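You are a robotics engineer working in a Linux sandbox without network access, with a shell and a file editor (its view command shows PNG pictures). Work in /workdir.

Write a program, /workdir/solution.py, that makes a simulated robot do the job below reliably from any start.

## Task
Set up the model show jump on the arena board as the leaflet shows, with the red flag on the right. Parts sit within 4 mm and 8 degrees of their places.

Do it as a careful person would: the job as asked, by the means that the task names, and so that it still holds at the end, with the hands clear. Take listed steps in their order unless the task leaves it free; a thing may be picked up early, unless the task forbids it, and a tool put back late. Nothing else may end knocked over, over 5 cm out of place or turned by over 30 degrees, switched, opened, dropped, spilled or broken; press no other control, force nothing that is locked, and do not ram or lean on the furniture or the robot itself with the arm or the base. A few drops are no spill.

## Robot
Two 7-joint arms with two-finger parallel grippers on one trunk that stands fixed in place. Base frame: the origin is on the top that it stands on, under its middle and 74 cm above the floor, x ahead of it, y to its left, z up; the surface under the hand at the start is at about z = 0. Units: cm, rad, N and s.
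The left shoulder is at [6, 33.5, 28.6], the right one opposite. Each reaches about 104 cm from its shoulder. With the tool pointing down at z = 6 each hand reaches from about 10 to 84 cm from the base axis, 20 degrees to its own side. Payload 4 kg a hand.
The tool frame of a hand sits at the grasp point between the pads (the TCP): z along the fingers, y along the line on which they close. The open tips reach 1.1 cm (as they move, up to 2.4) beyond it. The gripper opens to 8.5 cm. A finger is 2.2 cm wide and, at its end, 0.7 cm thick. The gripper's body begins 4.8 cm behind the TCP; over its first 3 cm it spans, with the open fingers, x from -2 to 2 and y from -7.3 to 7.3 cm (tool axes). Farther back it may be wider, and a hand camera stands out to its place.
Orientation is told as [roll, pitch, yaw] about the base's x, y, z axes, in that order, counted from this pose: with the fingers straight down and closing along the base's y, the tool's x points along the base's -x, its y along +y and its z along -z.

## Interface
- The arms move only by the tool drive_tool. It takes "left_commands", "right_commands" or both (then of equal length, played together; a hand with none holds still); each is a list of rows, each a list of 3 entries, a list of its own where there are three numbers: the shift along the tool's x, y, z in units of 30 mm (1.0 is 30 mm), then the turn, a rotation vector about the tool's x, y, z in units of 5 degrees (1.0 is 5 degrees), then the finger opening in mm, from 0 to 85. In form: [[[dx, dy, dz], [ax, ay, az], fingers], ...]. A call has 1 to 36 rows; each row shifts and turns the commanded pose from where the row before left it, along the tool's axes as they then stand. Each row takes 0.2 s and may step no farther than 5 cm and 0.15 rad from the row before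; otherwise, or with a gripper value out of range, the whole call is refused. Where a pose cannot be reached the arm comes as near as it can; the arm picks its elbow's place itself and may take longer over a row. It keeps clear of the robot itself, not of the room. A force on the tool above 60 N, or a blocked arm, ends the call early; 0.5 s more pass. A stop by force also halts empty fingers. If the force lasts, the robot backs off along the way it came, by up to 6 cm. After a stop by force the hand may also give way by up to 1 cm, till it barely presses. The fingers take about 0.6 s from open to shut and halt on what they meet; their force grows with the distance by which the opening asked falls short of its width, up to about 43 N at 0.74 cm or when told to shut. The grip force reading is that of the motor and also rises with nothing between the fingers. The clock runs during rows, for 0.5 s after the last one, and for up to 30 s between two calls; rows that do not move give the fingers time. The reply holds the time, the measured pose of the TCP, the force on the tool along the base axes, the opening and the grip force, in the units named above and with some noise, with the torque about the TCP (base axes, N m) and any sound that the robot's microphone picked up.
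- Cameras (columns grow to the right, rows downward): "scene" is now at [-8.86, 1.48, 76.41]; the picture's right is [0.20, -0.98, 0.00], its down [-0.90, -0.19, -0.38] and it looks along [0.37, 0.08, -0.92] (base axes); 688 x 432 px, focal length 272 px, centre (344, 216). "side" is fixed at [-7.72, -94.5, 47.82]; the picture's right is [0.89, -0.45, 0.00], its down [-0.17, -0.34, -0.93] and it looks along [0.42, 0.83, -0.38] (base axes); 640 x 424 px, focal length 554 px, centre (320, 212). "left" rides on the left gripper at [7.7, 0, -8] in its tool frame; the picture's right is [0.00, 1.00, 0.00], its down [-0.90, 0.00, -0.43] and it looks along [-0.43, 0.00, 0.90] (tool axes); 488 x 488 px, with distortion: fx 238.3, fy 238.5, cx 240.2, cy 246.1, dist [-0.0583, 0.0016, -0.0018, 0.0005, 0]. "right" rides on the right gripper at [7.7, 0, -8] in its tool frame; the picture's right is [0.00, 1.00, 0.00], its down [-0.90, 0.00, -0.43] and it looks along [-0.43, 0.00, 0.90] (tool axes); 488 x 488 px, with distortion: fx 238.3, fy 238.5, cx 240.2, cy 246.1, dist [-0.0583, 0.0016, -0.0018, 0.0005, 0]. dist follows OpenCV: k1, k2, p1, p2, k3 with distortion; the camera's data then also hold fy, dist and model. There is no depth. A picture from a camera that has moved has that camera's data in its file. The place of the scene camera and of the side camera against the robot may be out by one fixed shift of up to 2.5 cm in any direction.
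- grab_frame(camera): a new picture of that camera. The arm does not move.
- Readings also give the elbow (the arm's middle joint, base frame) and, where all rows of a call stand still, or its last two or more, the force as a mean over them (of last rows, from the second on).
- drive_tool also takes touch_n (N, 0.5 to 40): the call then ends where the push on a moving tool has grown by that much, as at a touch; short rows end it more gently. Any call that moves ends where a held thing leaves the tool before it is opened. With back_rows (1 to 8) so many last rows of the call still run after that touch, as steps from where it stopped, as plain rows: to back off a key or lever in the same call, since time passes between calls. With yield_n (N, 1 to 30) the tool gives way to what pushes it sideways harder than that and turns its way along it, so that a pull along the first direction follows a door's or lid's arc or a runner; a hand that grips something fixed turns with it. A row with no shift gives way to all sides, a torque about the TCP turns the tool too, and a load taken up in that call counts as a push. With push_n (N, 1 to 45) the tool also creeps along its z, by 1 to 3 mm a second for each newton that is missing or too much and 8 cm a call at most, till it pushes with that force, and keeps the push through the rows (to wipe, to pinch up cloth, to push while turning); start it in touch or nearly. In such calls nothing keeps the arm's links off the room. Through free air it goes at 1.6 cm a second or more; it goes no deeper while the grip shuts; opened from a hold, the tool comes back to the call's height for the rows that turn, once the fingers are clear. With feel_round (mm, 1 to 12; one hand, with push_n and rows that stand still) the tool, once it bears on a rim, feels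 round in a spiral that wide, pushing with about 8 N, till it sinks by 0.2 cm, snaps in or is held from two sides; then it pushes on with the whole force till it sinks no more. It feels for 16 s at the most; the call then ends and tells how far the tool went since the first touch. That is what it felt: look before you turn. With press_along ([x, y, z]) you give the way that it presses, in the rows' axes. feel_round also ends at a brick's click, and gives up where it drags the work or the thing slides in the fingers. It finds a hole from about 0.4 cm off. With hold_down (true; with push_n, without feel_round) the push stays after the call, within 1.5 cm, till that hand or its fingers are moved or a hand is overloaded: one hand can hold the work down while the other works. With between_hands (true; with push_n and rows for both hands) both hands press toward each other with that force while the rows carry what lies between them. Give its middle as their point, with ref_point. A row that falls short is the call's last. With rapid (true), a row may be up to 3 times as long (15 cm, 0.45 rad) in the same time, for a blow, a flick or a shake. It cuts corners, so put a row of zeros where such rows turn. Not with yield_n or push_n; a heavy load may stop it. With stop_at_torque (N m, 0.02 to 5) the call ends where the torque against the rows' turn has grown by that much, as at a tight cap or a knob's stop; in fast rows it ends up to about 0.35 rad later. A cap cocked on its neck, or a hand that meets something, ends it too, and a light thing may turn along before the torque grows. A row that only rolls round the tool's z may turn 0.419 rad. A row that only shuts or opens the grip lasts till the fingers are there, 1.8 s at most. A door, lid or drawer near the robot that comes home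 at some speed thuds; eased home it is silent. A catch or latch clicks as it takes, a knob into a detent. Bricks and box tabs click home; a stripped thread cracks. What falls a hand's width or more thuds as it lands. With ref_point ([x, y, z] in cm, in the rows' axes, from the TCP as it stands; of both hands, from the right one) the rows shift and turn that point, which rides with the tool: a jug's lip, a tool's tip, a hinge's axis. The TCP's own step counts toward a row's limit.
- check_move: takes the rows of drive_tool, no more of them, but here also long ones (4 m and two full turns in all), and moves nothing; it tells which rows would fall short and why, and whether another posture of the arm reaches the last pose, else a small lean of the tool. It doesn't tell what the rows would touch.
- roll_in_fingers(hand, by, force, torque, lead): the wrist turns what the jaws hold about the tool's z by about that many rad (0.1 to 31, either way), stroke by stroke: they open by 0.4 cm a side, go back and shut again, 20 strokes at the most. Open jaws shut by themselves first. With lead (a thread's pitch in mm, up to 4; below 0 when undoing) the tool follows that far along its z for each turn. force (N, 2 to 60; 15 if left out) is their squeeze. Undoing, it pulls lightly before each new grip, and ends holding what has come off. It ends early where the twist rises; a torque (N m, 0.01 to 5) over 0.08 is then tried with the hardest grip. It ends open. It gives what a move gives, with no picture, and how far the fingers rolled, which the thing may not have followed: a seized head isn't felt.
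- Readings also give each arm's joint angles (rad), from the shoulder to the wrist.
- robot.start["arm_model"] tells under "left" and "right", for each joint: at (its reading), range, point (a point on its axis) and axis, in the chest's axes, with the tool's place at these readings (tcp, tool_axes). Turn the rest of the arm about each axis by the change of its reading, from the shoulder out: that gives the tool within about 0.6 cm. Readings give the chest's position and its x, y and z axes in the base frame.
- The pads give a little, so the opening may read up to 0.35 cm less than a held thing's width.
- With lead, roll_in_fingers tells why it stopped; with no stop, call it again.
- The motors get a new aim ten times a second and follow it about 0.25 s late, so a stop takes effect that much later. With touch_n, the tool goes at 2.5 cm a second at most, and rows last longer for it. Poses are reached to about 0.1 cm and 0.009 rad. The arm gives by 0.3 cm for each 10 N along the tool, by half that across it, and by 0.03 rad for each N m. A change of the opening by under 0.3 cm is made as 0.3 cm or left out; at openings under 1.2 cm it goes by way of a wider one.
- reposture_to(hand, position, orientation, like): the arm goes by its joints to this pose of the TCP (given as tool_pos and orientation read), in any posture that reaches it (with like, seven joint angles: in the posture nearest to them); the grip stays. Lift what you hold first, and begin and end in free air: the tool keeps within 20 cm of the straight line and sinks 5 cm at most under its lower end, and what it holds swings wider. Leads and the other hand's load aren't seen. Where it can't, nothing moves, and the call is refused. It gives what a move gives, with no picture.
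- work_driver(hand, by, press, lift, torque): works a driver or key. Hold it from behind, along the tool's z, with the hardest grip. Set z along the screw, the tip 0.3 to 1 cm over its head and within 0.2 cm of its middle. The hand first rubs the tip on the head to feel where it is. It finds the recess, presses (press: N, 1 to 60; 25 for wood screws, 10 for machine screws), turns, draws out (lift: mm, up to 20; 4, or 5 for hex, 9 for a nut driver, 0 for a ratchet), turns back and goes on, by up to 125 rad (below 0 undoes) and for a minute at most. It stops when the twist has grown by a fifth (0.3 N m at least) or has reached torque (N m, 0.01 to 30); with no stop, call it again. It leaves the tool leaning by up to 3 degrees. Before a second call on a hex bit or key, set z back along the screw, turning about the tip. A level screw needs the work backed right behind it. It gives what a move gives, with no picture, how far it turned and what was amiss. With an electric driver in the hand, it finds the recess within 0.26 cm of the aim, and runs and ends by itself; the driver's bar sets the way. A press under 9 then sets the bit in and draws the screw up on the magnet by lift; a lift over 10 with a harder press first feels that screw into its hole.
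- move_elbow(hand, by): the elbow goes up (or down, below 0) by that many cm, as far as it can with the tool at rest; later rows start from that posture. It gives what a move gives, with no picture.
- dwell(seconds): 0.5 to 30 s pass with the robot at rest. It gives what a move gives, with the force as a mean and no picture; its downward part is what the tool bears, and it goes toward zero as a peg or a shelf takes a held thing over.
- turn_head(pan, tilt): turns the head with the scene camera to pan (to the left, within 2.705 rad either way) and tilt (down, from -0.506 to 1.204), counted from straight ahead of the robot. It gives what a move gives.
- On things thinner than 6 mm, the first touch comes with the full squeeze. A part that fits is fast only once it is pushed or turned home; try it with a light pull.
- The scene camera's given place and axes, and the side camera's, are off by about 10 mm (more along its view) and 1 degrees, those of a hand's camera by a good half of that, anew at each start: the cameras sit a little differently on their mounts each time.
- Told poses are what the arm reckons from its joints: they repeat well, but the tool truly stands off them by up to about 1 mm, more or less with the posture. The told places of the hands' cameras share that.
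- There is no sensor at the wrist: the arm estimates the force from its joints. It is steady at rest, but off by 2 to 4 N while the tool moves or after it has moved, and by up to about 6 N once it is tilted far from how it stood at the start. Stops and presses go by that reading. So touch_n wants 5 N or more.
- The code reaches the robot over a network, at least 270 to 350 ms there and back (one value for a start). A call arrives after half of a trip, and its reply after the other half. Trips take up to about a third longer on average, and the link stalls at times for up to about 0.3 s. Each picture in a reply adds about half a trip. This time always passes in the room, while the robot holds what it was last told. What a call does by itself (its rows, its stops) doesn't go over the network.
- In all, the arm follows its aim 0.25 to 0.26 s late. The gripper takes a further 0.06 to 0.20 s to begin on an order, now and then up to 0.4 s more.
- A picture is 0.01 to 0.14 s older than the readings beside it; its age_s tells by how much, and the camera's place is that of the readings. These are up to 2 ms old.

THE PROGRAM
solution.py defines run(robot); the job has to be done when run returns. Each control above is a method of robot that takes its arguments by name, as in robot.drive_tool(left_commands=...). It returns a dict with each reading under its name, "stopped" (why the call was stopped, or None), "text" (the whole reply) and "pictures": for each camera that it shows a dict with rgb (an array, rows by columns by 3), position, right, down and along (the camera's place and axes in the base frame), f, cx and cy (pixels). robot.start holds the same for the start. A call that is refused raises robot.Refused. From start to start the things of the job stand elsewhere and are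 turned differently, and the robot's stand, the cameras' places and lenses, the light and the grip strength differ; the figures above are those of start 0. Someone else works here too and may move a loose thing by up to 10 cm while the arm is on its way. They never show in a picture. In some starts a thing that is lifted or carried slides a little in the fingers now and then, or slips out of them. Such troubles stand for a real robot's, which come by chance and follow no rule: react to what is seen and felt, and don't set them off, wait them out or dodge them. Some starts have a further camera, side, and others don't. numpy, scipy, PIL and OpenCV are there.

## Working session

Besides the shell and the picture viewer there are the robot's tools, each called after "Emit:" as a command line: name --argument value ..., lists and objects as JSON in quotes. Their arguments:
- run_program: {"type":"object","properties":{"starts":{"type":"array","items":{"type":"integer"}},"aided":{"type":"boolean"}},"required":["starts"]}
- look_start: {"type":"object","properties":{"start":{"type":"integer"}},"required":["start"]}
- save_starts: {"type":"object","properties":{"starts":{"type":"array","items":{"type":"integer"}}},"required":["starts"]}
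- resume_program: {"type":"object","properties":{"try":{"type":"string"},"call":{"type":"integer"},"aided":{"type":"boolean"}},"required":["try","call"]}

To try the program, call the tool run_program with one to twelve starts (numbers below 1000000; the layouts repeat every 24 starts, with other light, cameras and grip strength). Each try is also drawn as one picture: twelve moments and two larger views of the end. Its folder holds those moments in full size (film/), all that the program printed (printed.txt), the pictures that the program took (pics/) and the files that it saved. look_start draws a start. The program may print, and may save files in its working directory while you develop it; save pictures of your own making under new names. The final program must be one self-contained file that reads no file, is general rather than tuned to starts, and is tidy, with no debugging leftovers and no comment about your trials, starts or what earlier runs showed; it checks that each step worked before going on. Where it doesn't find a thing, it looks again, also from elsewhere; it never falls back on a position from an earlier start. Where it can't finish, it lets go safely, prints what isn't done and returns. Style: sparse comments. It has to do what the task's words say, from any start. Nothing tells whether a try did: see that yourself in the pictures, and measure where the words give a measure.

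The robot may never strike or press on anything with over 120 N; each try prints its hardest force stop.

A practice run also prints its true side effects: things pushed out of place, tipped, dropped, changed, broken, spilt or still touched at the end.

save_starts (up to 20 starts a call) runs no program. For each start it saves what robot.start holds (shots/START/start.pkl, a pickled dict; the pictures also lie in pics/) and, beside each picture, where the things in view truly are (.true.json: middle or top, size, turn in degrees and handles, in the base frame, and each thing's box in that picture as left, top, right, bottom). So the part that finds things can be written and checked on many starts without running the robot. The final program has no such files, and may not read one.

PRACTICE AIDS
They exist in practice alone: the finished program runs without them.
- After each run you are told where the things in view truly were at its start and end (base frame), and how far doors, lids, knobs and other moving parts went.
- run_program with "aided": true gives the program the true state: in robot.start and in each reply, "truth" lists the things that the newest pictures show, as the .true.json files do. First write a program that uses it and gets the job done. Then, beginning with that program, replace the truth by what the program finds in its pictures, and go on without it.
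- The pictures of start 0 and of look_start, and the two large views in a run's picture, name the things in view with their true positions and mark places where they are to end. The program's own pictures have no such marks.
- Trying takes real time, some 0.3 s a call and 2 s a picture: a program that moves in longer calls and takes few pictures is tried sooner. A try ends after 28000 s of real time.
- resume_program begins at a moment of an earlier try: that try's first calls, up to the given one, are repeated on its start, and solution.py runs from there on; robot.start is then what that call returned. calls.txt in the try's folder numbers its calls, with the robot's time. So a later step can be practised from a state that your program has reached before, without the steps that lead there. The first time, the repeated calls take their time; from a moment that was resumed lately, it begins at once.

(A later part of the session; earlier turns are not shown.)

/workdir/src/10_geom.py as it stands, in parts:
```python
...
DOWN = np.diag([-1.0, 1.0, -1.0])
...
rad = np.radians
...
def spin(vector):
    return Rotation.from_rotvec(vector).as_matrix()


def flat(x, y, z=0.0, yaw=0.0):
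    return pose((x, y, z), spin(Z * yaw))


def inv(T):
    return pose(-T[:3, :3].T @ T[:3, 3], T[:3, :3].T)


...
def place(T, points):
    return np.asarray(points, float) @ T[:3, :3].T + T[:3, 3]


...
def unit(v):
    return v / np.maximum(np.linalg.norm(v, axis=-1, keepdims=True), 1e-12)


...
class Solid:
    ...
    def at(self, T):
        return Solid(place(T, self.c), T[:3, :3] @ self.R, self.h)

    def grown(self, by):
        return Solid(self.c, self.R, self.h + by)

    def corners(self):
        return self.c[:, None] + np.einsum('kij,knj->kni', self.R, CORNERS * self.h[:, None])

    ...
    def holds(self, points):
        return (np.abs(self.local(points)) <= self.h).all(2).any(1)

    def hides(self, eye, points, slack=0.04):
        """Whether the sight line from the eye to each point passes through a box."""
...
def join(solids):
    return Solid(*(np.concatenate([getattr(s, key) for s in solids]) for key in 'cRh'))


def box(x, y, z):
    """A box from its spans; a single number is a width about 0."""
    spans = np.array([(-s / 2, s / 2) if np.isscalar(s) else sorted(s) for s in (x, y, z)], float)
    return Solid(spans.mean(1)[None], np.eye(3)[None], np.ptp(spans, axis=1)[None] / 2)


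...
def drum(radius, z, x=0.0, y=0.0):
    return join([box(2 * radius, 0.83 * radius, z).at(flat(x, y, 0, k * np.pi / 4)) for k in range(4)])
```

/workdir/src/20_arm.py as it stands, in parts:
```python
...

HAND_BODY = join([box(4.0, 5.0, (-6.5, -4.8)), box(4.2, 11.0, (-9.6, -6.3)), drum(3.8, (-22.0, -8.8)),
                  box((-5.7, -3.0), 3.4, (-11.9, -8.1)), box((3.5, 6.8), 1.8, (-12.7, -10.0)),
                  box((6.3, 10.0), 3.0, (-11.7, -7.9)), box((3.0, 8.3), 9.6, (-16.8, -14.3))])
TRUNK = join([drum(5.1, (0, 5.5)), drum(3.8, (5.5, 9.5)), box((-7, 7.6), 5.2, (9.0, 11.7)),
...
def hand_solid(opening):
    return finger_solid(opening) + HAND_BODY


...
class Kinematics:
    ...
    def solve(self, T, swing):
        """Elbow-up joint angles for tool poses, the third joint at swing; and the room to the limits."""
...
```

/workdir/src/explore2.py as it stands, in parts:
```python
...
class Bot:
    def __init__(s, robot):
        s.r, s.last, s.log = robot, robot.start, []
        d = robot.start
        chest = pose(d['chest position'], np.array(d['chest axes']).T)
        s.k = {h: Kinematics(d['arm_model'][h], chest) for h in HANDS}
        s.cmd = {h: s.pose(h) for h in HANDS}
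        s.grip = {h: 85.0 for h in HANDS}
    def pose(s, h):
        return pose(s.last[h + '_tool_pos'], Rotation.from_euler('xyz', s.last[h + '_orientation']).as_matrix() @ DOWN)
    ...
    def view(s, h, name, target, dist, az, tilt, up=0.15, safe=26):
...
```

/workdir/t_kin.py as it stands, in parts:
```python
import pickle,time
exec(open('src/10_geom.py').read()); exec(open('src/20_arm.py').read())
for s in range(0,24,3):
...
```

Emit:
run_program --starts '[16]' --aided true

```text
start 16: the program ran to its end; ended at 362 s after 153 calls; force stops 0; side effects: none; picture: runs/006_start16/film.png
truly, at the start (base frame, cm): arena board middle [31.0, 2.0, 0.9], turned -90.0 degrees; short standard middle [46.5, 35.2, 6.6], turned -88.0 degrees; jump cup middle [20.1, -19.8, 0.8], turned -61.0 degrees; short standard middle [46.9, 24.0, 6.6], turned -88.0 degrees; jump cup middle [44.6, -5.9, 0.8], turned -56.0 degrees; red striped pole middle [24.7, 39.0, 1.8], turned -91.0 degrees; tall standard middle [46.2, 40.8, 8.6], turned -88.0 degrees; jump cup middle [41.3, -37.2, 0.8], turned 103.0 degrees; tall standard middle [46.7, 29.6, 8.6], turned -88.0 degrees; jump cup middle [31.5, -33.7, 0.8], turned -86.0 degrees; blue striped pole middle [29.7, 39.0, 1.8], turned -91.0 degrees; brick wall middle [24.5, -47.5, 2.5], turned 117.0 degrees; flower planter middle [16.9, -13.0, 1.6], turned -160.0 degrees; white flag middle [43.2, -12.1, 3.0], turned -80.0 degrees; flower planter middle [48.4, -18.9, 1.6], turned -99.0 degrees; red flag middle [58.2, -29.8, 3.0], turned 46.0 degrees
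truly, at the end (base frame, cm): arena board middle [31.0, 2.0, 0.9], turned -90.0 degrees; short standard middle [46.5, 35.2, 6.6], turned -88.0 degrees; jump cup middle [20.1, -19.8, 0.8], turned -61.0 degrees; short standard middle [46.9, 24.0, 6.6], turned -88.0 degrees; jump cup middle [44.6, -5.9, 0.8], turned -56.0 degrees; red striped pole middle [24.7, 39.0, 1.8], turned -91.0 degrees; tall standard middle [46.2, 40.8, 8.6], turned -88.0 degrees; jump cup middle [35.1, -38.7, 0.8], turned 103.0 degrees; tall standard middle [46.7, 29.6, 8.6], turned -88.0 degrees; jump cup middle [31.5, -33.7, 0.8], turned -86.0 degrees; blue striped pole middle [29.7, 39.0, 1.8], turned -91.0 degrees; brick wall middle [24.5, -47.5, 2.5], turned 117.0 degrees; flower planter middle [16.9, -13.0, 1.6], turned -160.0 degrees; white flag middle [43.2, -12.1, 3.0], turned -80.0 degrees; flower planter middle [48.4, -18.9, 1.6], turned -99.0 degrees; red flag middle [58.2, -29.8, 3.0], turned 46.0 degrees
-0.03  1.69 -0.17  1.09 -0.64]  
line left [33.2  2.  30. ] dt 2.3 err [ 0.01 -0.03  0.02] [-0.11 -0.13  0.12] [ 0.7   0.39 -0.03  1.42 -0.16  1.52 -0.71]  
no posture [41.09462706 32.4        30.        ]
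no posture [52.10537294 32.4        30.        ]
repost left [46.6 30.  30. ] dt 6.9 err [ 0.01  0.01 -0.02] [-0.18 -0.11 -0.01] [ 0.18  0.27 -0.01  1.58  0.17  1.32  1.34] dq 0.007 
line left [46.6 30.  25. ] dt 1.4 err [ 0.    0.02 -0.02] [-0.12 -0.    0.01] [ 0.18  0.31 -0.01  1.69  0.18  1.18  1.31]  
line left [46.6 30.  30. ] dt 1.7 err [0.03 0.01 0.04] [-0.18 -0.17 -0.02] [ 0.18  0.27 -0.02  1.58  0.17  1.32  1.34]  
repost left [46.  22.4 30. ] dt 2.1 err [-0.05 -0.06  0.01] [-0.01  0.   -0.07] [ 0.62  0.27 -0.01  1.7   0.54  1.28  1.28] dq 0.012 
line left [46.  22.4 15.6] dt 2.0 err [-0.03 -0.02 -0.  ] [-0.01  0.   -0.01] [0.64 0.48 0.01 1.94 0.66 0.91 1.  ]  
line left [46.  22.4 30. ] dt 2.2 err [-0.02 -0.05  0.08] [-0.08 -0.01  0.08] [ 0.6   0.27 -0.04  1.7   0.55  1.28  1.27]  
no posture [47.85238511 42.76923589 30.        ]
repost left [42.  32.4 30. ] dt 4.8 err [-0.03 -0.05 -0.04] [0.11 0.19 0.12] [ 0.21 -0.05  0.18  1.97  0.02  0.95 -0.04] dq 0.191 
line left [42.  32.4 23.5] dt 1.5 err [ 0.01 -0.02 -0.05] [0.11 0.3  0.12] [ 0.2   0.03  0.18  2.12  0.    0.72 -0.02]  
line left [42.  32.4 30. ] dt 1.7 err [ 0.   -0.01  0.04] [0.11 0.07 0.01] [ 0.2  -0.05  0.17  1.97  0.02  0.95 -0.04]  
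repost left [29.  41.1 30. ] dt 6.2 err [0.01 0.03 0.04] [ 0.01 -0.23  0.05] [-0.22 -0.16  0.03  2.02  0.08  1.25  1.79] dq 0.029 
line left [29.  41.1 15.1] dt 1.9 err [ 0.03 -0.04  0.  ] [ 0.01 -0.11  0.06] [-0.22  0.09  0.04  2.37  0.12  0.66  1.73]  
line left [29.  41.1 30. ] dt 2.2 err [-0.04  0.01  0.03] [ 0.01 -0.23  0.05] [-0.21 -0.16  0.04  2.02  0.08  1.25  1.79]  
repost left [29.  40.9 30. ] dt 9.4 err [ 0.    0.02 -0.02] [-0.3  -0.28 -0.22] [-0.47 -0.11 -0.04  1.99 -0.08  1.29 -1.11] dq 0.048 
line left [29.  40.9 15.1] dt 1.8 err [-0.04  0.04 -0.01] [ 0.1   0.11 -0.19] [-0.46  0.13 -0.04  2.33 -0.1   0.72 -1.07]  
line left [29.  40.9 30. ] dt 2.1 err [-0.07  0.04 -0.02] [ 0.27 -0.11 -0.18] [-0.45 -0.12 -0.02  2.   -0.07  1.29 -1.12]  
no posture [30.72172415 42.72172415 30.        ]
line left [29.  40.9 44. ] dt 1.8 err [ 0.   -0.03 -0.05] [ 0.22 -0.11 -0.17] [-0.44 -0.14 -0.01  1.57 -0.07  1.74 -1.15]  
repost left [46.8  4.  41.6] dt 11.1 err [ 0.   -0.07  0.01] [-0.    0.21  0.11] [ 0.73  0.26 -0.04  1.26  0.24  1.38  2.36] dq 0.037
```

```bash
cd /workdir; cat runs/006*/printed.txt | cut -c1-200 | head -70
```

```text
repost left [30. 55. 34.] dt 2.7 err [-0.04  0.06  0.01] [-0.11 -0.17  0.07] [-0.76  0.04 -0.01  1.71 -0.    1.39  2.32] dq 0.018 
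clock: 2.7
left_tool_pos: [29.96, 55.06, 34.01]
left_orientation: [-0.003, 0.002, 1.572]
left_contact_force: [1.2, -1.1, 0.1]
left_torque: [0.12, 0.01, -0.06]
left_grip_width: 8.53
left_grasp_force: 0
repost right [30.4  2.  26. ] dt 4.5 err [ 0.03 -0.02  0.03] [-0.11 -0.11  0.06] [ 0.96  0.32 -0.    1.62  0.    1.2   2.18] dq 0.003 
line right [30.4  2.  20.8] dt 1.3 err [ 0.01  0.02 -0.05] [-0.17 -0.    0.06] [ 0.95  0.38 -0.02  1.72  0.01  1.04  2.17]  
line right [30.4  2.  26. ] dt 1.7 err [-0.02  0.   -0.01] [-0.11 -0.11  0.06] [ 0.94  0.32 -0.03  1.62  0.01  1.2   2.17]  
repost right [31.  2. 26.] dt 14.5 err [-0.03  0.04 -0.01] [ 0.   -0.17  0.18] [ 0.97  0.33  0.03  1.61 -0.01  1.2  -2.51] dq 0.028 
line right [31.   2.  18.9] dt 1.5 err [-0.03 -0.05 -0.04] [ 0.   -0.11  0.18] [ 0.97  0.41  0.03  1.75 -0.01  0.98 -2.5 ]  
line right [31.  2. 26.] dt 1.8 err [-0.05  0.02  0.04] [ 0.11 -0.17  0.18] [ 0.97  0.33  0.04  1.61 -0.01  1.2  -2.5 ]  
repost right [27.9  2.  26. ] dt 4.8 err [0.02 0.01 0.02] [ 0.06 -0.11  0.1 ] [ 1.12  0.24 -0.02  1.76  0.2   1.07 -1.23] dq 0.021 
line right [27.9  2.  18.6] dt 1.5 err [ 0.04 -0.   -0.01] [-0.   -0.11 -0.02] [ 1.12  0.33 -0.01  1.9   0.23  0.84 -1.29]  
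line right [27.9  2.  26. ] dt 1.9 err [-0.03 -0.01  0.05] [ 0.11 -0.06  0.04] [ 1.11  0.24 -0.03  1.76  0.2   1.07 -1.23]  
repost right [31.  2. 26.] dt 6.3 err [ 0.01  0.03 -0.03] [-0.06  0.   -0.01] [ 0.91  0.34 -0.05  1.61  0.02  1.2   0.61] dq 0.051 
line right [31.   2.  18.9] dt 1.4 err [ 0.01  0.01 -0.01] [-0.06  0.11 -0.01] [ 0.91  0.42 -0.06  1.74  0.03  0.99  0.6 ]  
line right [31.  2. 26.] dt 1.8 err [ 0.05 -0.02  0.05] [ 0.    0.   -0.13] [ 0.9   0.34 -0.07  1.61  0.02  1.2   0.6 ]  
repost right [26.9  6.1 26. ] dt 9.1 err [0.03 0.   0.02] [-0.14  0.02 -0.05] [ 1.3   0.48  0.02  1.46  0.31  1.4  -2.15] dq 0.016 
line right [26.9  6.1 13.8] dt 2.0 err [ 0.01 -0.01 -0.04] [-0.22 -0.06  0.06] [ 1.31  0.62  0.03  1.64  0.34  1.08 -2.26]  
line right [26.9  6.1 26. ] dt 2.2 err [-0.04 -0.02  0.04] [-0.02 -0.02 -0.01] [ 1.31  0.47  0.03  1.46  0.31  1.4  -2.15]  
repost right [33.2  2.  26. ] dt 5.0 err [ 0.02  0.   -0.02] [ 0.   -0.13  0.02] [ 0.76  0.48 -0.03  1.41 -0.16  1.43 -0.76] dq 0.031 
line right [33.2  2.  14.9] dt 1.6 err [0.02 0.02 0.03] [ 0.   -0.02  0.02] [ 0.76  0.6  -0.04  1.59 -0.17  1.13 -0.71]  
line right [33.2  2.  14.9] dt 2.0 err [-0.03 -0.02  0.  ] [ 0.   -0.13  0.02] [ 0.76  0.6  -0.04  1.59 -0.17  1.13 -0.71]  
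line right [33.2  2.  14.9] dt 1.9 err [-0.03 -0.02 -0.01] [ 0.   -0.13  0.02] [ 0.76  0.6  -0.04  1.59 -0.17  1.13 -0.71]  
line right [33.2  2.  14.9] dt 1.7 err [-0.03 -0.02 -0.01] [ 0.   -0.13  0.02] [ 0.76  0.6  -0.04  1.59 -0.17  1.13 -0.71]  
line right [33.2  2.  14.9] dt 1.9 err [-0.03 -0.03 -0.02] [ 0.   -0.13  0.02] [ 0.76  0.6  -0.04  1.59 -0.17  1.13 -0.71]  
line right [33.2  2.  14.9] dt 2.1 err [-0.03 -0.03 -0.02] [ 0.   -0.13  0.02] [ 0.76  0.6  -0.04  1.59 -0.17  1.13 -0.71]  
line right [33.2  2.  18. ] dt 1.5 err [-0.05 -0.06  0.02] [ 0.11 -0.19 -0.  ] [ 0.76  0.56 -0.04  1.55 -0.17  1.21 -0.72]  
no posture [ 28.69123315 -11.6         18.        ]
repost right [34.  -8.9 18. ] dt 5.3 err [-0.01  0.01 -0.02] [0.01 0.11 0.02] [ 0.67  0.28  0.02  2.   -0.09  0.83 -2.16] dq 0.023 
line right [34.  -8.9  8.5] dt 1.7 err [-0.03 -0.05  0.01] [0.01 0.23 0.14] [ 0.66  0.47  0.01  2.12 -0.14  0.52 -2.1 ]  
line right [34.  -8.9 18. ] dt 2.1 err [-0.06 -0.01  0.04] [0.01 0.11 0.02] [ 0.69  0.27  0.04  2.   -0.1   0.83 -2.15]  
repost right [ 34.  -14.3  18. ] dt 9.7 err [-0.03  0.01 -0.02] [ 0.1  -0.   -0.18] [ 0.59  0.27 -0.07  2.01  0.1   0.92  0.86] dq 0.068 
line right [ 34.  -14.3   8.5] dt 1.7 err [ 0.04  0.   -0.01] [-0.01  0.06 -0.25] [ 0.63  0.46 -0.02  2.13  0.12  0.6   0.82]  
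line right [ 34.  -14.3  18. ] dt 1.8 err [-0.04  0.02  0.04] [ 0.22 -0.11 -0.17] [ 0.6   0.26 -0.05  2.01  0.09  0.91  0.86]  
repost right [25.9 -4.  18. ] dt 5.8 err [-0.06  0.04 -0.01] [-0.23 -0.    0.13] [ 0.87  0.34  0.02  1.92 -0.15  1.   -0.77] dq 0.016 
line right [25.9 -4.   8.7] dt 1.6 err [-0.02  0.01 -0.06] [-0.23  0.11  0.13] [ 0.86  0.52 -0.01  2.03 -0.18  0.72 -0.71]  
line right [25.9 -4.  18. ] dt 1.9 err [0.02 0.   0.01] [-0.11 -0.12  0.11] [ 0.87  0.34  0.01  1.92 -0.14  1.   -0.77]  
repost right [28.  -0.1 18. ] dt 6.3 err [ 0.02  0.01 -0.02] [0.21 0.11 0.29] [ 1.02  0.4   0.01  1.79  0.05  1.02 -2.61] dq 0.015 
line right [28.  -0.1  7.9] dt 1.6 err [ 0.01  0.06 -0.01] [0.1  0.17 0.28] [ 1.03  0.58  0.03  1.91  0.05  0.73 -2.62]  
line right [28.  -0.1 16. ] dt 2.0 err [0.   0.03 0.08] [-0.01  0.   -0.16] [ 1.02  0.44  0.01  1.82  0.06  0.97 -2.62]  
repost right [ 44.1 -36.5  16. ] dt 3.1 err [-0.06 -0.   -0.02] [ 0.26 -0.13  0.14] [ 0.2   0.33  0.42  2.02 -0.24  0.76 -2.55] dq 0.021 
line right [ 44.1 -36.5   7. ] dt 1.6 err [-0.06  0.01 -0.03] [ 0.26 -0.13  0.2 ] [ 0.11  0.52  0.31  2.13 -0.41  0.48 -2.39]  
line right [ 44.1 -36.5  16. ] dt 2.0 err [-0.03  0.01 -0.01] [ 0.15 -0.15  0.19] [ 0.23  0.33  0.45  2.03 -0.26  0.76 -2.54]  
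repost right [ 40.8 -34.9  16. ] dt 5.5 err [-0.03  0.02  0.01] [-0.05 -0.3  -0.09] [-0.17  0.33  0.03  2.   -0.21  0.88 -1.01] dq 0.026 
line right [ 40.8 -34.9   7.3] dt 1.4 err [-0.03 -0.02 -0.01] [ 0.11  0.02 -0.1 ] [-0.2   0.52 -0.    2.1  -0.27  0.6  -0.92]  
line right [ 40.8 -34.9  16. ] dt 1.9 err [-0.07  0.03  0.05] [ 0.02 -0.11 -0.  ] [-0.16  0.33  0.04  2.   -0.21  0.88 -1.  ]  
no posture [ 36.15704212 -38.38734538  16.        ]
repost right [ 41.8 -39.5  16. ] dt 8.8 err [0.01 0.02 0.  ] [ 0.03 -0.11  0.01] [-0.07  0.3  -0.02  2.05  0.24  0.75  1.67] dq 0.023 
line right [ 41.8 -39.5   7.3] dt 1.5 err [-0.08 -0.06  0.01] [ 0.    0.   -0.01] [-0.01  0.49  0.06  2.16  0.3   0.46  1.59]  
line right [ 41.8 -39.5  16. ] dt 2.0 err [0.05 0.   0.06] [ 0.03 -0.11  0.01] [-0.06  0.3  -0.01  2.05  0.24  0.75  1.68]  
repost right [ 41.  -37.7  16. ] dt 3.9 err [-0.05 -0.03  0.01] [ 0.2   0.13 -0.19] [0.15 0.48 0.   1.86 0.37 1.11 0.69] dq 0.005 
line right [ 41.  -37.7   7.7] dt 1.4 err [ 0.02 -0.03 -0.01] [ 0.1   0.18 -0.07] [0.16 0.64 0.02 1.94 0.41 0.89 0.59]  
line right [ 41.  -37.7  20. ] dt 2.1 err [-0.   -0.   -0.01] [ 0.27 -0.09 -0.  ] [ 0.14  0.41 -0.01  1.81  0.35  1.22  0.73]  
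repost right [ 58.2 -29.8  20. ] dt 4.5 err [-0.    0.02 -0.03] [ 0.07  0.22 -0.16] [ 0.21  0.48 -0.02  1.65  0.39  0.86  1.91] dq 0.023 
line right [ 58.2 -29.8  11.4] dt 1.4 err [0.02 0.   0.02] [-0.01  0.14 -0.16] [0.24 0.61 0.02 1.76 0.46 0.64 1.8 ]  
line right [ 58.2 -29.8  20. ] dt 2.0 err [-0.06 -0.04  0.07] [ 0.14  0.15 -0.12] [ 0.21  0.48 -0.02  1.65  0.38  0.86  1.92]  
repost right [ 58.2 -29.8  20. ] dt 8.4 err [-0.04 -0.   -0.03] [-0.3  -0.16 -0.06] [-0.05  0.78  0.03  1.09 -0.23  1.54 -0.65] dq 0.031 
line right [ 58.2 -29.8  11.4] dt 1.4 err [-0.04 -0.02 -0.07] [-0.14  0.01 -0.06] [-0.05  0.87  0.03  1.2  -0.24  1.34 -0.61]  
line right [ 58.2 -29.8  20. ] dt 1.9 err [ 0.   -0.02  0.06] [-0.34 -0.2  -0.06] [-0.05  0.78  0.04  1.09 -0.23  1.54 -0.65]  
repost right [ 60.7 -27.2  20. ] dt 6.3 err [-0.    0.05  0.01] [ 0.15  0.26 -0.02] [ 0.13  0.71 -0.01  1.17  0.06  1.34 -2.49] dq 0.009 
line right [ 60.7 -27.2  10.6] dt 1.6 err [ 0.03 -0.01  0.  ] [ 0.07 -0.07  0.01] [ 0.13  0.81 -0.02  1.31  0.08  1.1  -2.52]  
line right [ 60.7 -27.2  20. ] dt 2.1 err [-0.03 -0.02 -0.01] [ 0.15 -0.15  0.01] [ 0.13  0.71  0.    1.18  0.06  1.33 -2.49]  
repost right [ 53.5 -29.   20. ] dt 7.1 err [ 0.02 -0.03 -0.03] [ 0.11 -0.    0.26] [ 0.13  0.34  0.    1.85  0.12  0.69 -0.39] dq 0.010 
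line right [ 53.5 -29.    9.9] dt 1.6 err [-0.04 -0.02 -0.07] [ 0.11 -0.    0.26] [ 0.16  0.52  0.04  1.99  0.16  0.38 -0.44]  
line right [ 53.5 -29.   20. ] dt 2.2 err [-0.01  0.02  0.  ] [ 0.11 -0.    0.14] [ 0.14  0.34  0.01  1.85  0.12  0.69 -0.39]  
repost right [ 48.7 -18.9  20. ] dt 8.7 err [ 0.03  0.02 -0.01] [ 0.12  0.07 -0.07] [ 0.41  0.28 -0.04  1.97  0.34  0.64  2.29] dq 0.037 
```

```bash
cd /workdir
python3 -c "
import pickle,cv2,numpy as np
L=pickle.load(open('runs/006_start16/log.pkl','rb'))
print([(i,l['name'],l['cam'][0]) for i,l in enumerate(L)])
def crop(i,s=110,c=(244,290)):
    im=L[i]['pic']['rgb'][::-1,::-1,::-1]
    im=im[max(0,c[1]-s):c[1]+s,c[0]-s:c[0]+s]
    return cv2.resize(im,(400,400),interpolation=cv2.INTER_CUBIC)
ids=[i for i,l in enumerate(L) if l['name'] in ('socket','rack','pole','wall','flag')]
print(len(ids))
ims=[crop(i,{'socket':90,'rack':170,'pole':150,'wall':150,'flag':75}[L[i]['name']]) for i in ids][:16]
while len(ims)<16: ims.append(ims[0]*0)
cv2.imwrite('v/a.png',np.vstack([np.hstack(ims[i:i+4]) for i in range(0,16,4)]))
"
```

```text
[(0, 'board', 'r'), (1, 'board', 'r'), (2, 'board', 'r'), (3, 'board', 'r'), (4, 'board', 'r'), (5, 'board', 'r'), (6, 'finger', 'r'), (7, 'finger', 'r'), (8, 'finger', 'r'), (9, 'finger', 'r'), (10, 'finger', 'r'), (11, 'socket', 'r'), (12, 'socket', 'r'), (13, 'socket', 'r'), (14, 'socket', 'r'), (15, 'cup', 'r'), (16, 'cup', 'r'), (17, 'cup', 'r'), (18, 'cup', 'r'), (19, 'flag', 'r'), (20, 'flag', 'r'), (21, 'flag', 'r'), (22, 'flag', 'r'), (23, 'planter', 'r'), (24, 'planter', 'r'), (25, 'wall', 'r'), (26, 'wall', 'r'), (27, 'board', 'l'), (28, 'board', 'l'), (29, 'board', 'l'), (30, 'board', 'l'), (31, 'board', 'l'), (32, 'finger', 'l'), (33, 'finger', 'l'), (34, 'finger', 'l'), (35, 'finger',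 'l'), (36, 'finger', 'l'), (37, 'rack', 'l'), (38, 'rack', 'l'), (39, 'rack', 'l'), (40, 'pole', 'l'), (41, 'pole', 'l'), (42, 'leaflet', 'l')]
15
```

View /workdir/v/a.png

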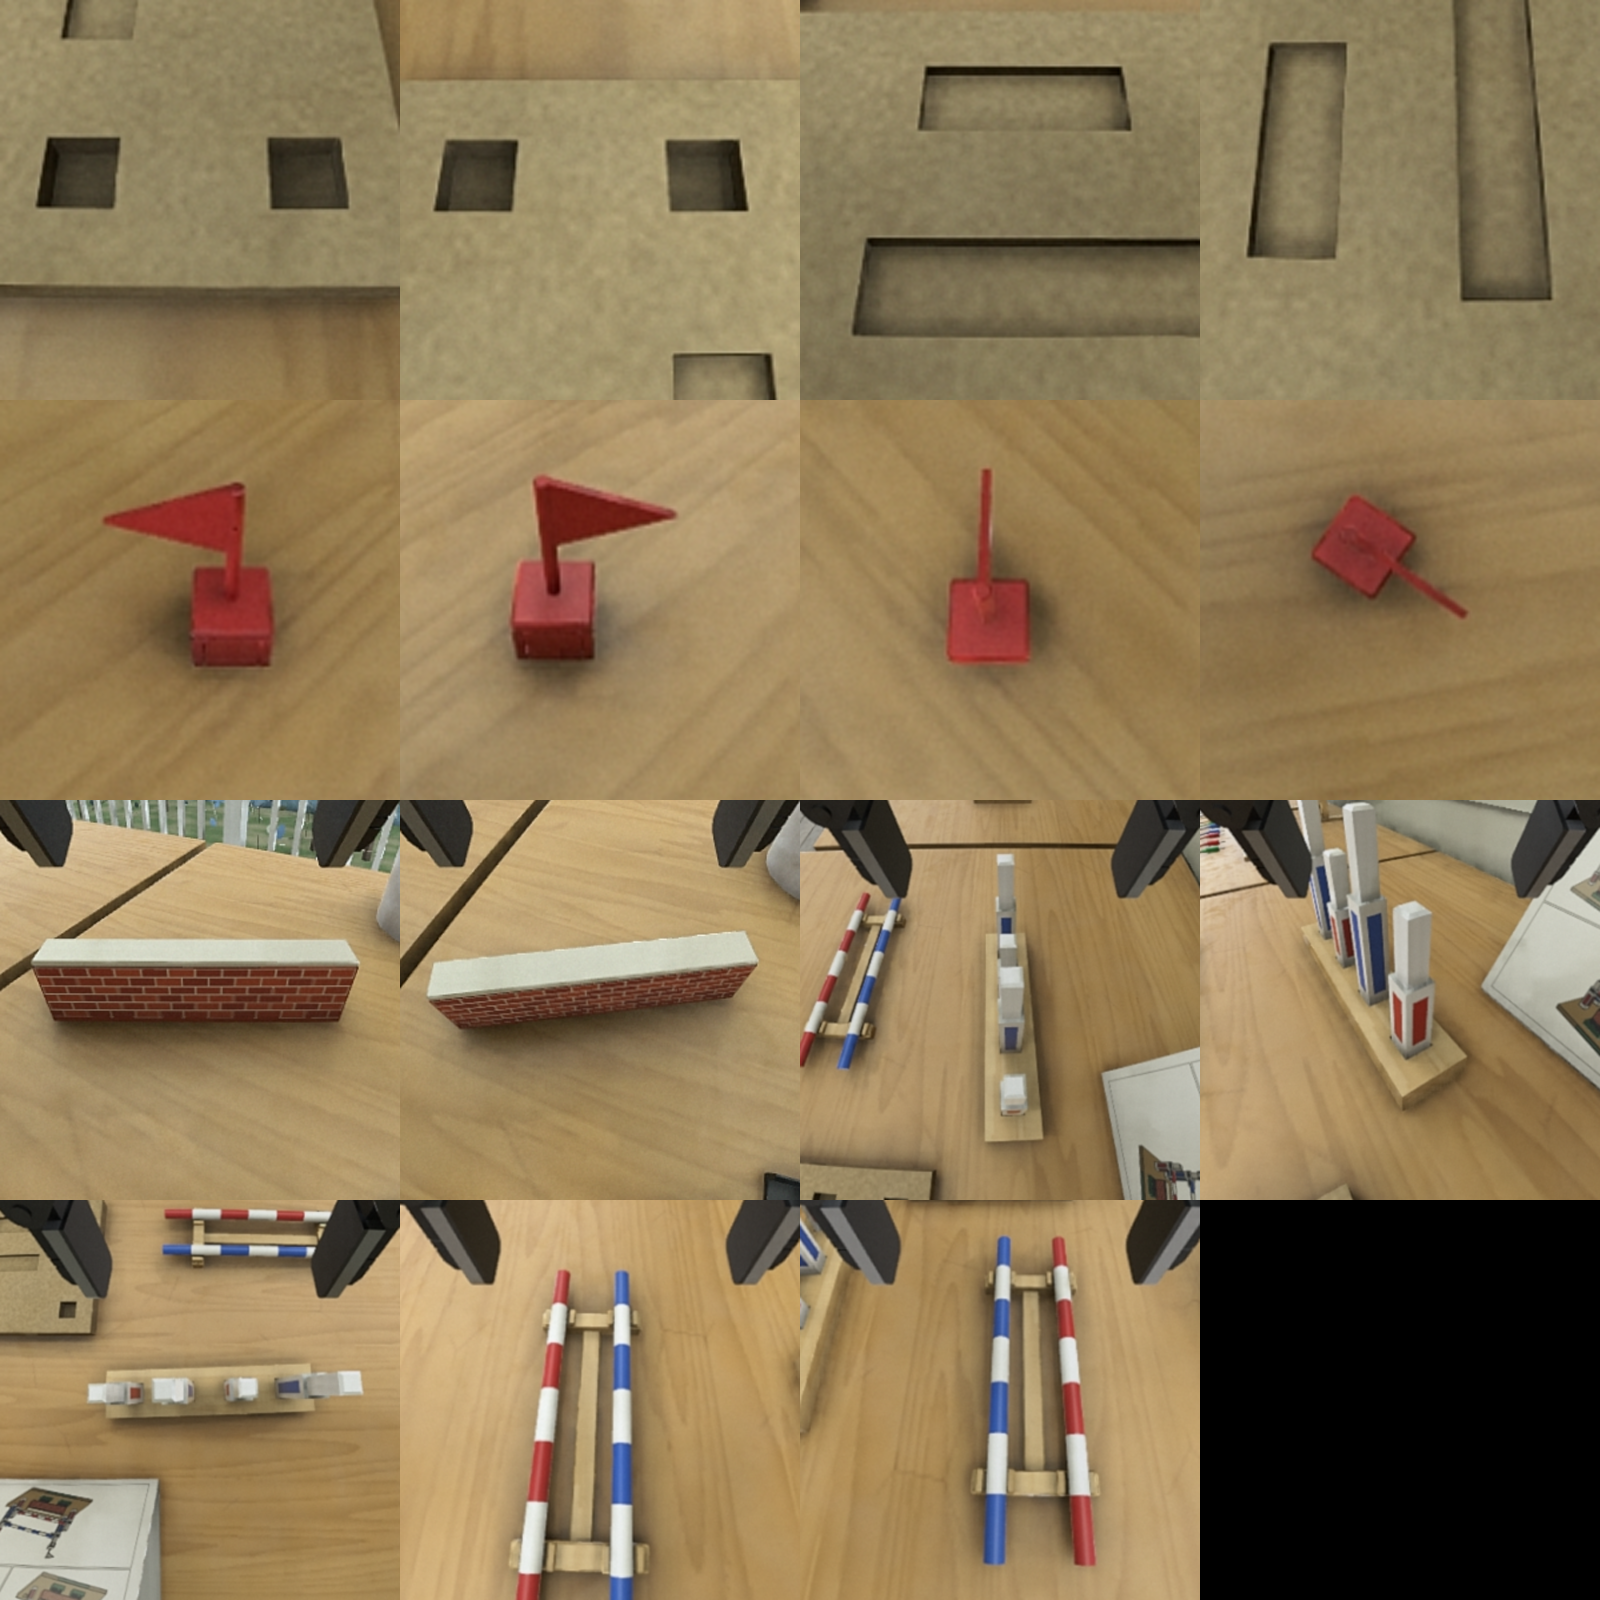

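```bash
cd /workdir; cat > src/30_fit.py <<'E'


# ---------------------------------------------------------------- pictures and edge fitting

def nudge(x):
    return pose(x[:3], spin(x[3:6]))


class View:
    """A picture with its camera: told is the pose as given, T the pose as calibrated."""

    def __init__(self, picture, mount=np.eye(4)):
        axes = np.column_stack([picture[key] for key in ('right', 'down', 'along')])
        self.told = pose(picture['position'], Rotation.from_matrix(axes).as_matrix())
        self.T = self.told @ mount
        self.f = np.array([picture['f'], picture.get('fy', picture['f'])], float)
        self.centre = np.array([picture['cx'], picture['cy']], float)
        self.dist = np.array(picture.get('dist', np.zeros(5)), float)
        self.rgb = np.ascontiguousarray(picture['rgb'][..., :3], dtype=np.float32)
        self.size = np.array(self.rgb.shape[1::-1])
        self.tone = cv2.GaussianBlur(np.sqrt(self.rgb + 6) * 20, (0, 0), 0.6)
        self.robot = None

    @property
    def eye(self):
        return self.T[:3, 3]

    def pixels(self, p):
        """Pixels of points given in the camera's frame."""
        k1, k2, p1, p2, k3 = self.dist
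        xy = np.clip(p[..., :2] / np.maximum(p[..., 2:], 1e-3), -1.6, 1.6)
        x, y = xy[..., 0], xy[..., 1]
        r = x * x + y * y
        scale = 1 + r * (k1 + r * (k2 + r * k3))
        return np.stack([x * scale + 2 * p1 * x * y + p2 * (r + 2 * x * x),
                         y * scale + p1 * (r + 2 * y * y) + 2 * p2 * x * y], -1) * self.f + self.centre

    def project(self, points):
        return self.pixels(place(inv(self.T), points))

    def inside(self, uv, border=2):
        return ((uv > border) & (uv < self.size - 1 - border)).all(-1)

    def on_level(self, uv, z):
        """Where the sight lines of pixels meet the level z."""
        K = np.array([[self.f[0], 0, self.centre[0]], [0, self.f[1], self.centre[1]], [0, 0, 1]])
        xy = cv2.undistortPoints(np.reshape(uv, (-1, 1, 2)).astype(float), K, self.dist)[:, 0]
        way = np.column_stack([xy, np.ones(len(xy))]) @ self.T[:3, :3].T
        return self.eye + way * (z - self.eye[2]) / np.minimum(way[:, 2:], -1e-3)

    def sample(self, image, uv):
        uv = np.asarray(uv, np.float32)
        grid = uv.reshape(len(uv), -1, 2)
        out = cv2.remap(image, grid[..., 0], grid[..., 1], cv2.INTER_LINEAR, borderMode=cv2.BORDER_REPLICATE)
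        return out.reshape(uv.shape[:-1] + image.shape[2:])


def outline(x, y, z):
    """The four sides of a level rectangle."""
    c = box(x, y, (z, z)).corners()[0, [0, 2, 6, 4]]
    return np.stack([c, np.roll(c, -1, 0)], 1)


def box_lines(solid):
    pairs = [(i, i + k) for i in range(8) for k in (1, 2, 4) if not i & k]
    return solid.corners()[:, pairs].reshape(-1, 2, 3)


class Shape:
    """What a thing looks like: its solid, points on its creases and paint lines, and round rods."""

    def __init__(self, solid, step, creased=None, lines=(), rods=()):
        self.solid, self.step, self.rods = solid, step, rods
        p, t = self.spread(box_lines(solid if creased is None else creased))
        side = unit(np.cross(t, np.where(np.abs(t[:, 2:]) > 0.9, X, Z)))
        other = np.cross(t, side)
        filled = sum(solid.holds(p + 0.02 * (a * side + b * other)).astype(int)
                     for a in (1, -1) for b in (1, -1))
        p, t = p[filled % 2 == 1], t[filled % 2 == 1]
        if len(lines):
            p, t = (np.vstack(both) for both in zip((p, t), self.spread(np.array(lines, float))))
        self.points, self.tangents = p, t

    def spread(self, lines):
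        p, t = [np.zeros((0, 3))], [np.zeros((0, 3))]
        for a, b in lines:
            length = np.linalg.norm(b - a)
            n = max(1, int(length / self.step))
            p.append(a + np.outer((np.arange(n) + 1) / (n + 1), b - a))
            t.append(np.tile((b - a) / length, (n, 1)))
        return np.vstack(p), np.vstack(t)

    def edges(self, eye):
        """Edge points and their directions that show from an eye in the thing's own frame."""
        lines = []
        for a, b, radius in self.rods:
            a, b = np.array(a, float), np.array(b, float)
            side = radius * unit(np.cross(b - a, eye - a))
            lines += [(a + side, b + side), (a - side, b - side)]
        p, t = self.spread(lines)
        p, t = np.vstack([self.points, p]), np.vstack([self.tangents, t])
        shows = ~self.solid.hides(eye, p)
        return p[shows], t[shows]


def shown_edges(view, shape, M, blocks):
    """Edge points of a shape at M in the camera's frame, with their pixels and normals."""
    p, t = shape.edges(inv(M)[:3, 3])
    seen = place(M, p)
    uv = view.pixels(seen)
    along = view.pixels(place(M, p + 0.05 * t)) - uv
    keep = view.inside(uv, 4) & (seen[:, 2] > 2)
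    keep &= np.linalg.norm(along, axis=1) * seen[:, 2] > 0.01 * view.f[0]
    if blocks is not None and keep.any():
        keep[keep] = ~blocks.hides(np.zeros(3), seen[keep])
    return p[keep], uv[keep], unit(along[keep])[:, ::-1] * [1, -1]


def match_edges(view, shape, M, blocks, reach):
    """Finds the picture's edge across each model edge point, within about reach pixels."""
    p, uv, normal = shown_edges(view, shape, M, blocks)
    if not len(p):
        return SimpleNamespace(p=p, uv=uv, normal=normal, weight=np.zeros(0), off=np.zeros(0), strength=np.zeros(0))
    along = normal[:, ::-1] * [1, -1]
    steps = np.arange(-2 * np.ceil(reach) - 4, 2 * np.ceil(reach) + 5) / 2
    line = uv[:, None] + steps[:, None] * normal[:, None]
    profile = sum(view.sample(view.tone, line + k * along[:, None]) for k in (-1.2, 0, 1.2)) / 3
    slope = np.linalg.norm(profile[:, 2:] - profile[:, :-2], axis=2)
    before, here, after, steps = slope[:, :-2], slope[:, 1:-1], slope[:, 2:], steps[2:-2]
    merit = np.sqrt(here) * ((here >= before) & (here > after)) * np.exp(-(steps / reach) ** 2)
    rows, best = np.arange(len(p)), merit.argmax(1)
    a, b, c = before[rows, best], here[rows, best], after[rows, best]
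    off = steps[best] + np.clip(0.25 * (a - c) / np.minimum(a - 2 * b + c, -1e-6), -0.5, 0.5)
    strength = np.where(merit[rows, best] > 0, b, 0)
    weight = np.clip((strength - 4) / 14, 0, 1)
    if reach < 3:
        d = uv[None] - uv[:, None]
        across = np.abs((d * normal[:, None]).sum(2))
        crowd = (np.abs((d * along[:, None]).sum(2)) < 4) & (across > 0.3) & (across < 2.8)
        weight = weight * np.where((crowd & (np.abs(normal @ normal.T) > 0.9)).any(1), 0.15, 1)
    return SimpleNamespace(p=p, uv=uv + off[:, None] * normal, normal=normal, weight=weight, off=off,
                           strength=strength)


def fit_edges(sights, poses, sigma, reaches):
    """Fits parameters x, with spread sigma about 0, so that the shapes' edges meet the pictures'.

    Each sight is (view, shape, blocking solid or None); poses(x) gives each one's pose in its camera.
    """
    sigma = np.asarray(sigma, float)
    sights = [(v, s, None if b is None else b.at(inv(v.T))) for v, s, b in sights]
    x, H = np.zeros(len(sigma)), np.eye(len(sigma))
    for reach in reaches:
        found = [match_edges(v, s, M, b, reach) for (v, s, b), M in zip(sights, poses(x * sigma))]
        weight = np.concatenate([m.weight for m in found])

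        def miss(x):
            return np.concatenate([((v.pixels(place(M, m.p)) - m.uv) * m.normal).sum(1)
                                   for (v, _, _), M, m in zip(sights, poses(x * sigma), found)])

        r = miss(x)
        J = np.column_stack([(miss(x + 1e-4 * e) - r) / 1e-4 for e in np.eye(len(x))])
        step = np.zeros(len(x))
        for _ in range(5):
            w = weight / (1 + ((r + J @ step) / (0.3 * reach)) ** 2) ** 2 / max(1, reach / 2)
            H = J.T @ (w[:, None] * J) + np.eye(len(x))
            step = -np.linalg.solve(H, J.T @ (w * r) + x)
        x += step
    hits = [(np.abs(m.off) < 0.9) * np.clip((m.strength - 4) / 6, 0, 1) for m in found]
    return SimpleNamespace(x=x * sigma, spread=np.sqrt(np.diag(np.linalg.inv(H))) * sigma, found=found,
                           count=[len(h) for h in hits], score=[h.sum() / max(len(h), 8) for h in hits])
E
cat > devlib.py <<'E'
import pickle,time,glob,json,sys
for _f in sorted(glob.glob('/workdir/src/[0-9]*.py')): exec(compile(open(_f).read(),_f,'exec'))
np.set_printoptions(precision=3,suppress=True,linewidth=160)
def tool_of(st,h): return pose(st[h+'_tool_pos'],Rotation.from_euler('xyz',st[h+'_orientation']).as_matrix()@DOWN)
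def overlay(view,items,centre=None,half=None,size=600,gamma=1.0,flip=True,blocks=None):
    """items: (shape,T,colour)"""
    pts=[shown_edges(view,s,inv(view.T)@T,None if blocks is None else blocks.at(inv(view.T)))[1] for s,T,c in items]
    allp=np.vstack(pts) if pts else np.zeros((0,2))
    if centre is None: centre=(allp.min(0)+allp.max(0))/2 if len(allp) else view.size/2
    if half is None: half=np.ptp(allp,axis=0).max()/2+12 if len(allp) else 200
    k=size/(2*half); s=-1 if flip else 1
    A=np.array([[s*k,0,size/2-s*k*centre[0]],[0,s*k,size/2-s*k*centre[1]]])
    im=cv2.warpAffine((255*(view.rgb[...,::-1]/255)**gamma).astype(np.uint8),A,(size,size),flags=cv2.INTER_CUBIC)
    for p,(sh,T,c) in zip(pts,items):
        for u in p@A[:,:2].T+A[:,2]: cv2.circle(im,(int(u[0]*16),int(u[1]*16)),16,c,-1,cv2.LINE_AA,4)
    return im
def sheet(ims,n,name='v/a.png'):
    ims=list(ims)
    while len(ims)%n: ims.append(ims[0]*0)
    cv2.imwrite('/workdir/'+name,np.vstack([np.hstack(ims[i:i+n]) for i in range(0,len(ims),n)]))
E
cat > m1.py <<'E'
from devlib import *
L=pickle.load(open('runs/006_start16/log.pkl','rb'))
def board_shape(g):
    sx,sy,sw,wl,ww,px,py,pl,pw,fy,bl,bw=g
    lines=[outline(bl,bw,1.8),outline(wl,(fy-ww/2,fy+ww/2),1.8)]
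    for s in (1,-1):
        lines+=[outline((s*sx-sw/2,s*sx+sw/2),(y-sw/2,y+sw/2),1.8) for y in (fy,sy)]
        lines+=[outline((s*px-pl/2,s*px+pl/2),(py-pw/2,py+pw/2),1.8)]
    return np.vstack(lines)
g=np.array([13.5,6.2,2.1,18.2,2.4,5,-5.5,6.2,2.4,0,33,18.])
B=flat(31,2,0,rad(-90))
mounts={}
for h in ('right','left'):
    ls=[l for l in L if l['cam']==h and l['name'] in('board','socket')]
    views=[View(l['pic']) for l in ls]
    sh=Shape(box(33,18,(0,1.79)),0.4,creased=box(1,1,1).at(flat(0,0,0.9)),lines=board_shape(g))
    sights=[(v,sh,hand_solid(8.5).grown(0.6).at(tool_of(l['state'],h))) for v,l in zip(views,ls)]
    r=fit_edges(sights,lambda x:[inv(v.told@nudge(x))@B@flat(x[6],x[7],x[9],x[8]) for v in views],[.6]*3+[.012]*3+[.3,.3,.02,.03],[20,14,10,7,5,3,2,2,1.5])
    print(h,r.x[:3],np.degrees(r.x[3:6]),r.x[6:],r.spread,np.round(r.score,2))
    mounts[h]=nudge(r.x); Bh=B@flat(r.x[6],r.x[7],r.x[9],r.x[8])
    for v in views: v.T=v.told@mounts[h]
    # per-line offsets in the board plane
    if h=='right':
        lines=board_shape(g); acc={}
        for v,m in zip(views,r.found):
            P=place(inv(Bh),v.on_level(m.uv,1.8+r.x[9]))
            for i,(a,b) in enumerate(lines):
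                ax=0 if abs(a[0]-b[0])<1e-6 else 1
                sel=(np.abs(m.p[:,ax]-a[ax])<1e-6)&(m.p[:,1-ax]>min(a[1-ax],b[1-ax]))&(m.p[:,1-ax]<max(a[1-ax],b[1-ax]))&(m.weight>0.5)
                if sel.sum()>2: acc.setdefault((i,'xy'[ax],round(a[ax],2)),[]).append(np.median(P[sel,ax]))
        for k,v in sorted(acc.items()): print(k,np.round(np.median(v),3),np.round(v,2))
        sheet([overlay(v,[(sh,Bh,(0,0,255))]) for v in (views[2],views[6],views[9])],3)
pickle.dump(mounts,open('mounts16.pkl','wb'))
E
python3 m1.py
```

```text
right [0. 0. 0.] [0. 0. 0.] [0. 0. 0. 0.] [0.6   0.6   0.6   0.012 0.012 0.012 0.3   0.3   0.02  0.03 ] [0. 0. 0. 0. 0. 0. 0. 0. 0. 0.]Traceback (most recent call last):
  File "/workdir/m1.py", line 26, in <module>
    P=place(inv(Bh),v.on_level(m.uv,1.8+r.x[9]))
                    ~~~~~~~~~~^^^^^^^^^^^^^^^^^
  File "/workdir/src/30_fit.py", line 47, in on_level
    xy = cv2.undistortPoints(np.reshape(uv, (-1, 1, 2)).astype(float), K, self.dist)[:, 0]
         ~~~~~~~~~~~~~~~~~~~^^^^^^^^^^^^^^^^^^^^^^^^^^^^^^^^^^^^^^^^^^^^^^^^^^^^^^^^
cv2.error: OpenCV(4.12.0) /io/opencv/modules/calib3d/src/undistort.dispatch.cpp:347: error: (-215:Assertion failed) CV_IS_MAT(_src) && CV_IS_MAT(_dst) && (_src->rows == 1 || _src->cols == 1) && (_dst->rows == 1 || _dst->cols == 1) && _src->cols + _src->rows - 1 == _dst->rows + _dst->cols - 1 && (CV_MAT_TYPE(_src->type) == CV_32FC2 || CV_MAT_TYPE(_src->type) == CV_64FC2) && (CV_MAT_TYPE(_dst->type) == CV_32FC2 || CV_MAT_TYPE(_dst->type) == CV_64FC2) in function 'cvUndistortPointsInternal'
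```

```bash
cd /workdir; python3 - <<'E'
s=open('src/20_arm.py').read()
s=s.replace("""HAND_BODY = join([box(4.0, 5.0, (-6.5, -4.8)), box(4.2, 11.0, (-9.6, -6.3)), drum(3.8, (-22.0, -8.8)),
                  box((-5.7, -3.0), 3.4, (-11.9, -8.1)), box((3.5, 6.8), 1.8, (-12.7, -10.0)),
                  box((6.3, 10.0), 3.0, (-11.7, -7.9)), box((3.0, 8.3), 9.6, (-16.8, -14.3))])""","""PALM = box(4.0, 5.0, (-6.5, -4.8)) + box(4.2, 11.0, (-9.6, -6.3))
HAND_BODY = join([PALM, drum(3.8, (-22.0, -8.8)), box((-5.7, -3.0), 3.4, (-11.9, -8.1)),
                  box((3.5, 6.8), 1.8, (-12.7, -10.0)), box((6.3, 10.0), 3.0, (-11.7, -7.9)),
                  box((3.0, 8.3), 9.6, (-16.8, -14.3))])""")
open('src/20_arm.py','w').write(s)
E
sed -i 's/hand_solid(8.5).grown(0.6)/(finger_solid(8.5)+PALM).grown(0.6)/' m1.py; python3 m1.py
```

```text
right [-0.414  0.014  0.581] [-0.215 -0.014  0.128] [ 0.125 -0.101 -0.004  0.063] [0.012 0.017 0.014 0.001 0.    0.001 0.005 0.003 0.001 0.015] [0.99 0.89 0.94 0.9  0.89 0.75 0.52 0.76 0.65 0.85]
(0, 'x', np.float64(-16.5)) -16.476 [-16.47 -16.48 -16.48 -16.47 -16.53 -16.47]
(1, 'y', np.float64(9.0)) 8.999 [9.   8.97 9.01 8.99 9.03 9.   8.98 9.04 9.01]
(2, 'x', np.float64(16.5)) 16.529 [16.51 16.51 16.55 16.58 16.53 16.63 16.4  16.48 16.54]
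(3, 'y', np.float64(-9.0)) -9.026 [-8.97 -9.04 -8.98 -9.03 -9.   -9.06 -9.11 -9.01 -9.03]
(4, 'x', np.float64(-9.1)) -9.091 [-9.06 -9.08 -9.1  -9.09 -9.12 -9.09]
(5, 'y', np.float64(1.2)) 1.169 [1.19 1.16 1.17 1.17 1.2  1.16 1.14 1.21 1.15 1.19]
(6, 'x', np.float64(9.1)) 9.051 [9.08 9.06 9.07 9.08 9.05 9.09 8.96 9.01 9.02 8.99]
(7, 'y', np.float64(-1.2)) -1.167 [-1.15 -1.2  -1.17 -1.19 -1.16 -1.16 -1.19 -1.13 -1.17 -1.15]
(8, 'x', np.float64(12.45)) 12.466 [12.48 12.43 12.48 12.53 12.48 12.54 12.37 12.43 12.46 12.43]
(9, 'y', np.float64(1.05)) 1.01 [1.04 0.97 1.04 0.99 0.96 0.96 1.   1.06 1.02 1.05]
(10, 'x', np.float64(14.55)) 14.536 [14.53 14.52 14.56 14.54 14.54 14.6  14.43 14.49 14.54 14.51]
(11, 'y', np.float64(-1.05)) -1.05 [-1.05 -1.07 -1.04 -1.09 -1.03 -1.08 -1.07 -1.01 -1.06 -1.03]
(12, 'x', np.float64(12.45)) 12.463 [12.5  12.45 12.5  12.52 12.48 12.52 12.36 12.44 12.44 12.42]
(13, 'y', np.float64(7.25)) 7.251 [7.25 7.21 7.27 7.21 7.25 7.24 7.23 7.29 7.26]
(14, 'x', np.float64(14.55)) 14.531 [14.53 14.53 14.56 14.54 14.55 14.59 14.43 14.5  14.52 14.5 ]
(15, 'y', np.float64(5.15)) 5.166 [5.15 5.15 5.16 5.19 5.19 5.16 5.16 5.22 5.17 5.19]
(16, 'x', np.float64(1.9)) 1.908 [1.93 1.86 1.93 1.96 1.89 1.92 1.87 1.82]
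(17, 'y', np.float64(-4.3)) -4.333 [-4.31 -4.36 -4.3  -4.33 -4.34 -4.32 -4.31 -4.35 -4.34]
(18, 'x', np.float64(8.1)) 8.056 [8.06 8.05 8.07 8.09 8.03 8.09 8.02 8.02]
(19, 'y', np.float64(-6.7)) -6.691 [-6.65 -6.71 -6.69 -6.7  -6.67 -6.71 -6.65 -6.69 -6.67]
(20, 'x', np.float64(-14.55)) -14.539 [-14.53 -14.54 -14.54 -14.52 -14.55]
(21, 'y', np.float64(1.05)) 1.029 [1.03 1.   1.06 1.04 1.02]
(22, 'x', np.float64(-12.45)) -12.488 [-12.49 -12.46 -12.49 -12.47 -12.51]
(23, 'y', np.float64(-1.05)) -1.009 [-1.04 -1.   -1.   -1.01 -1.01]
(24, 'x', np.float64(-14.55)) -14.519 [-14.49 -14.47 -14.54 -14.51 -14.57 -14.53]
(25, 'y', np.float64(7.25)) 7.234 [7.2  7.22 7.28 7.23 7.27 7.24]
(26, 'x', np.float64(-12.45)) -12.474 [-12.45 -12.46 -12.49 -12.44 -12.52 -12.48]
(27, 'y', np.float64(5.15)) 5.169 [5.17 5.17 5.17 5.16 5.22 5.19]
(28, 'x', np.float64(-8.1)) -8.107 [-8.07 -8.1  -8.11 -8.06 -8.13 -8.11 -8.14]
(29, 'y', np.float64(-4.3)) -4.335 [-4.34 -4.37 -4.33 -4.34 -4.33 -4.32 -4.35 -4.33]
(30, 'x', np.float64(-1.9)) -1.988 [-1.94 -1.92 -2.   -1.91 -2.01 -1.98 -2.01 -2.03]
(31, 'y', np.float64(-6.7)) -6.68 [-6.68 -6.69 -6.68 -6.67 -6.64 -6.71 -6.68 -6.65]
left [ 0.201  0.46  -0.146] [-0.1    0.746 -0.068] [ 0.034 -0.015 -0.001 -0.045] [0.04  0.032 0.019 0.001 0.002 0.004 0.006 0.004 0.004 0.022] [0.97 0.85 0.84 0.89 0.78]
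```

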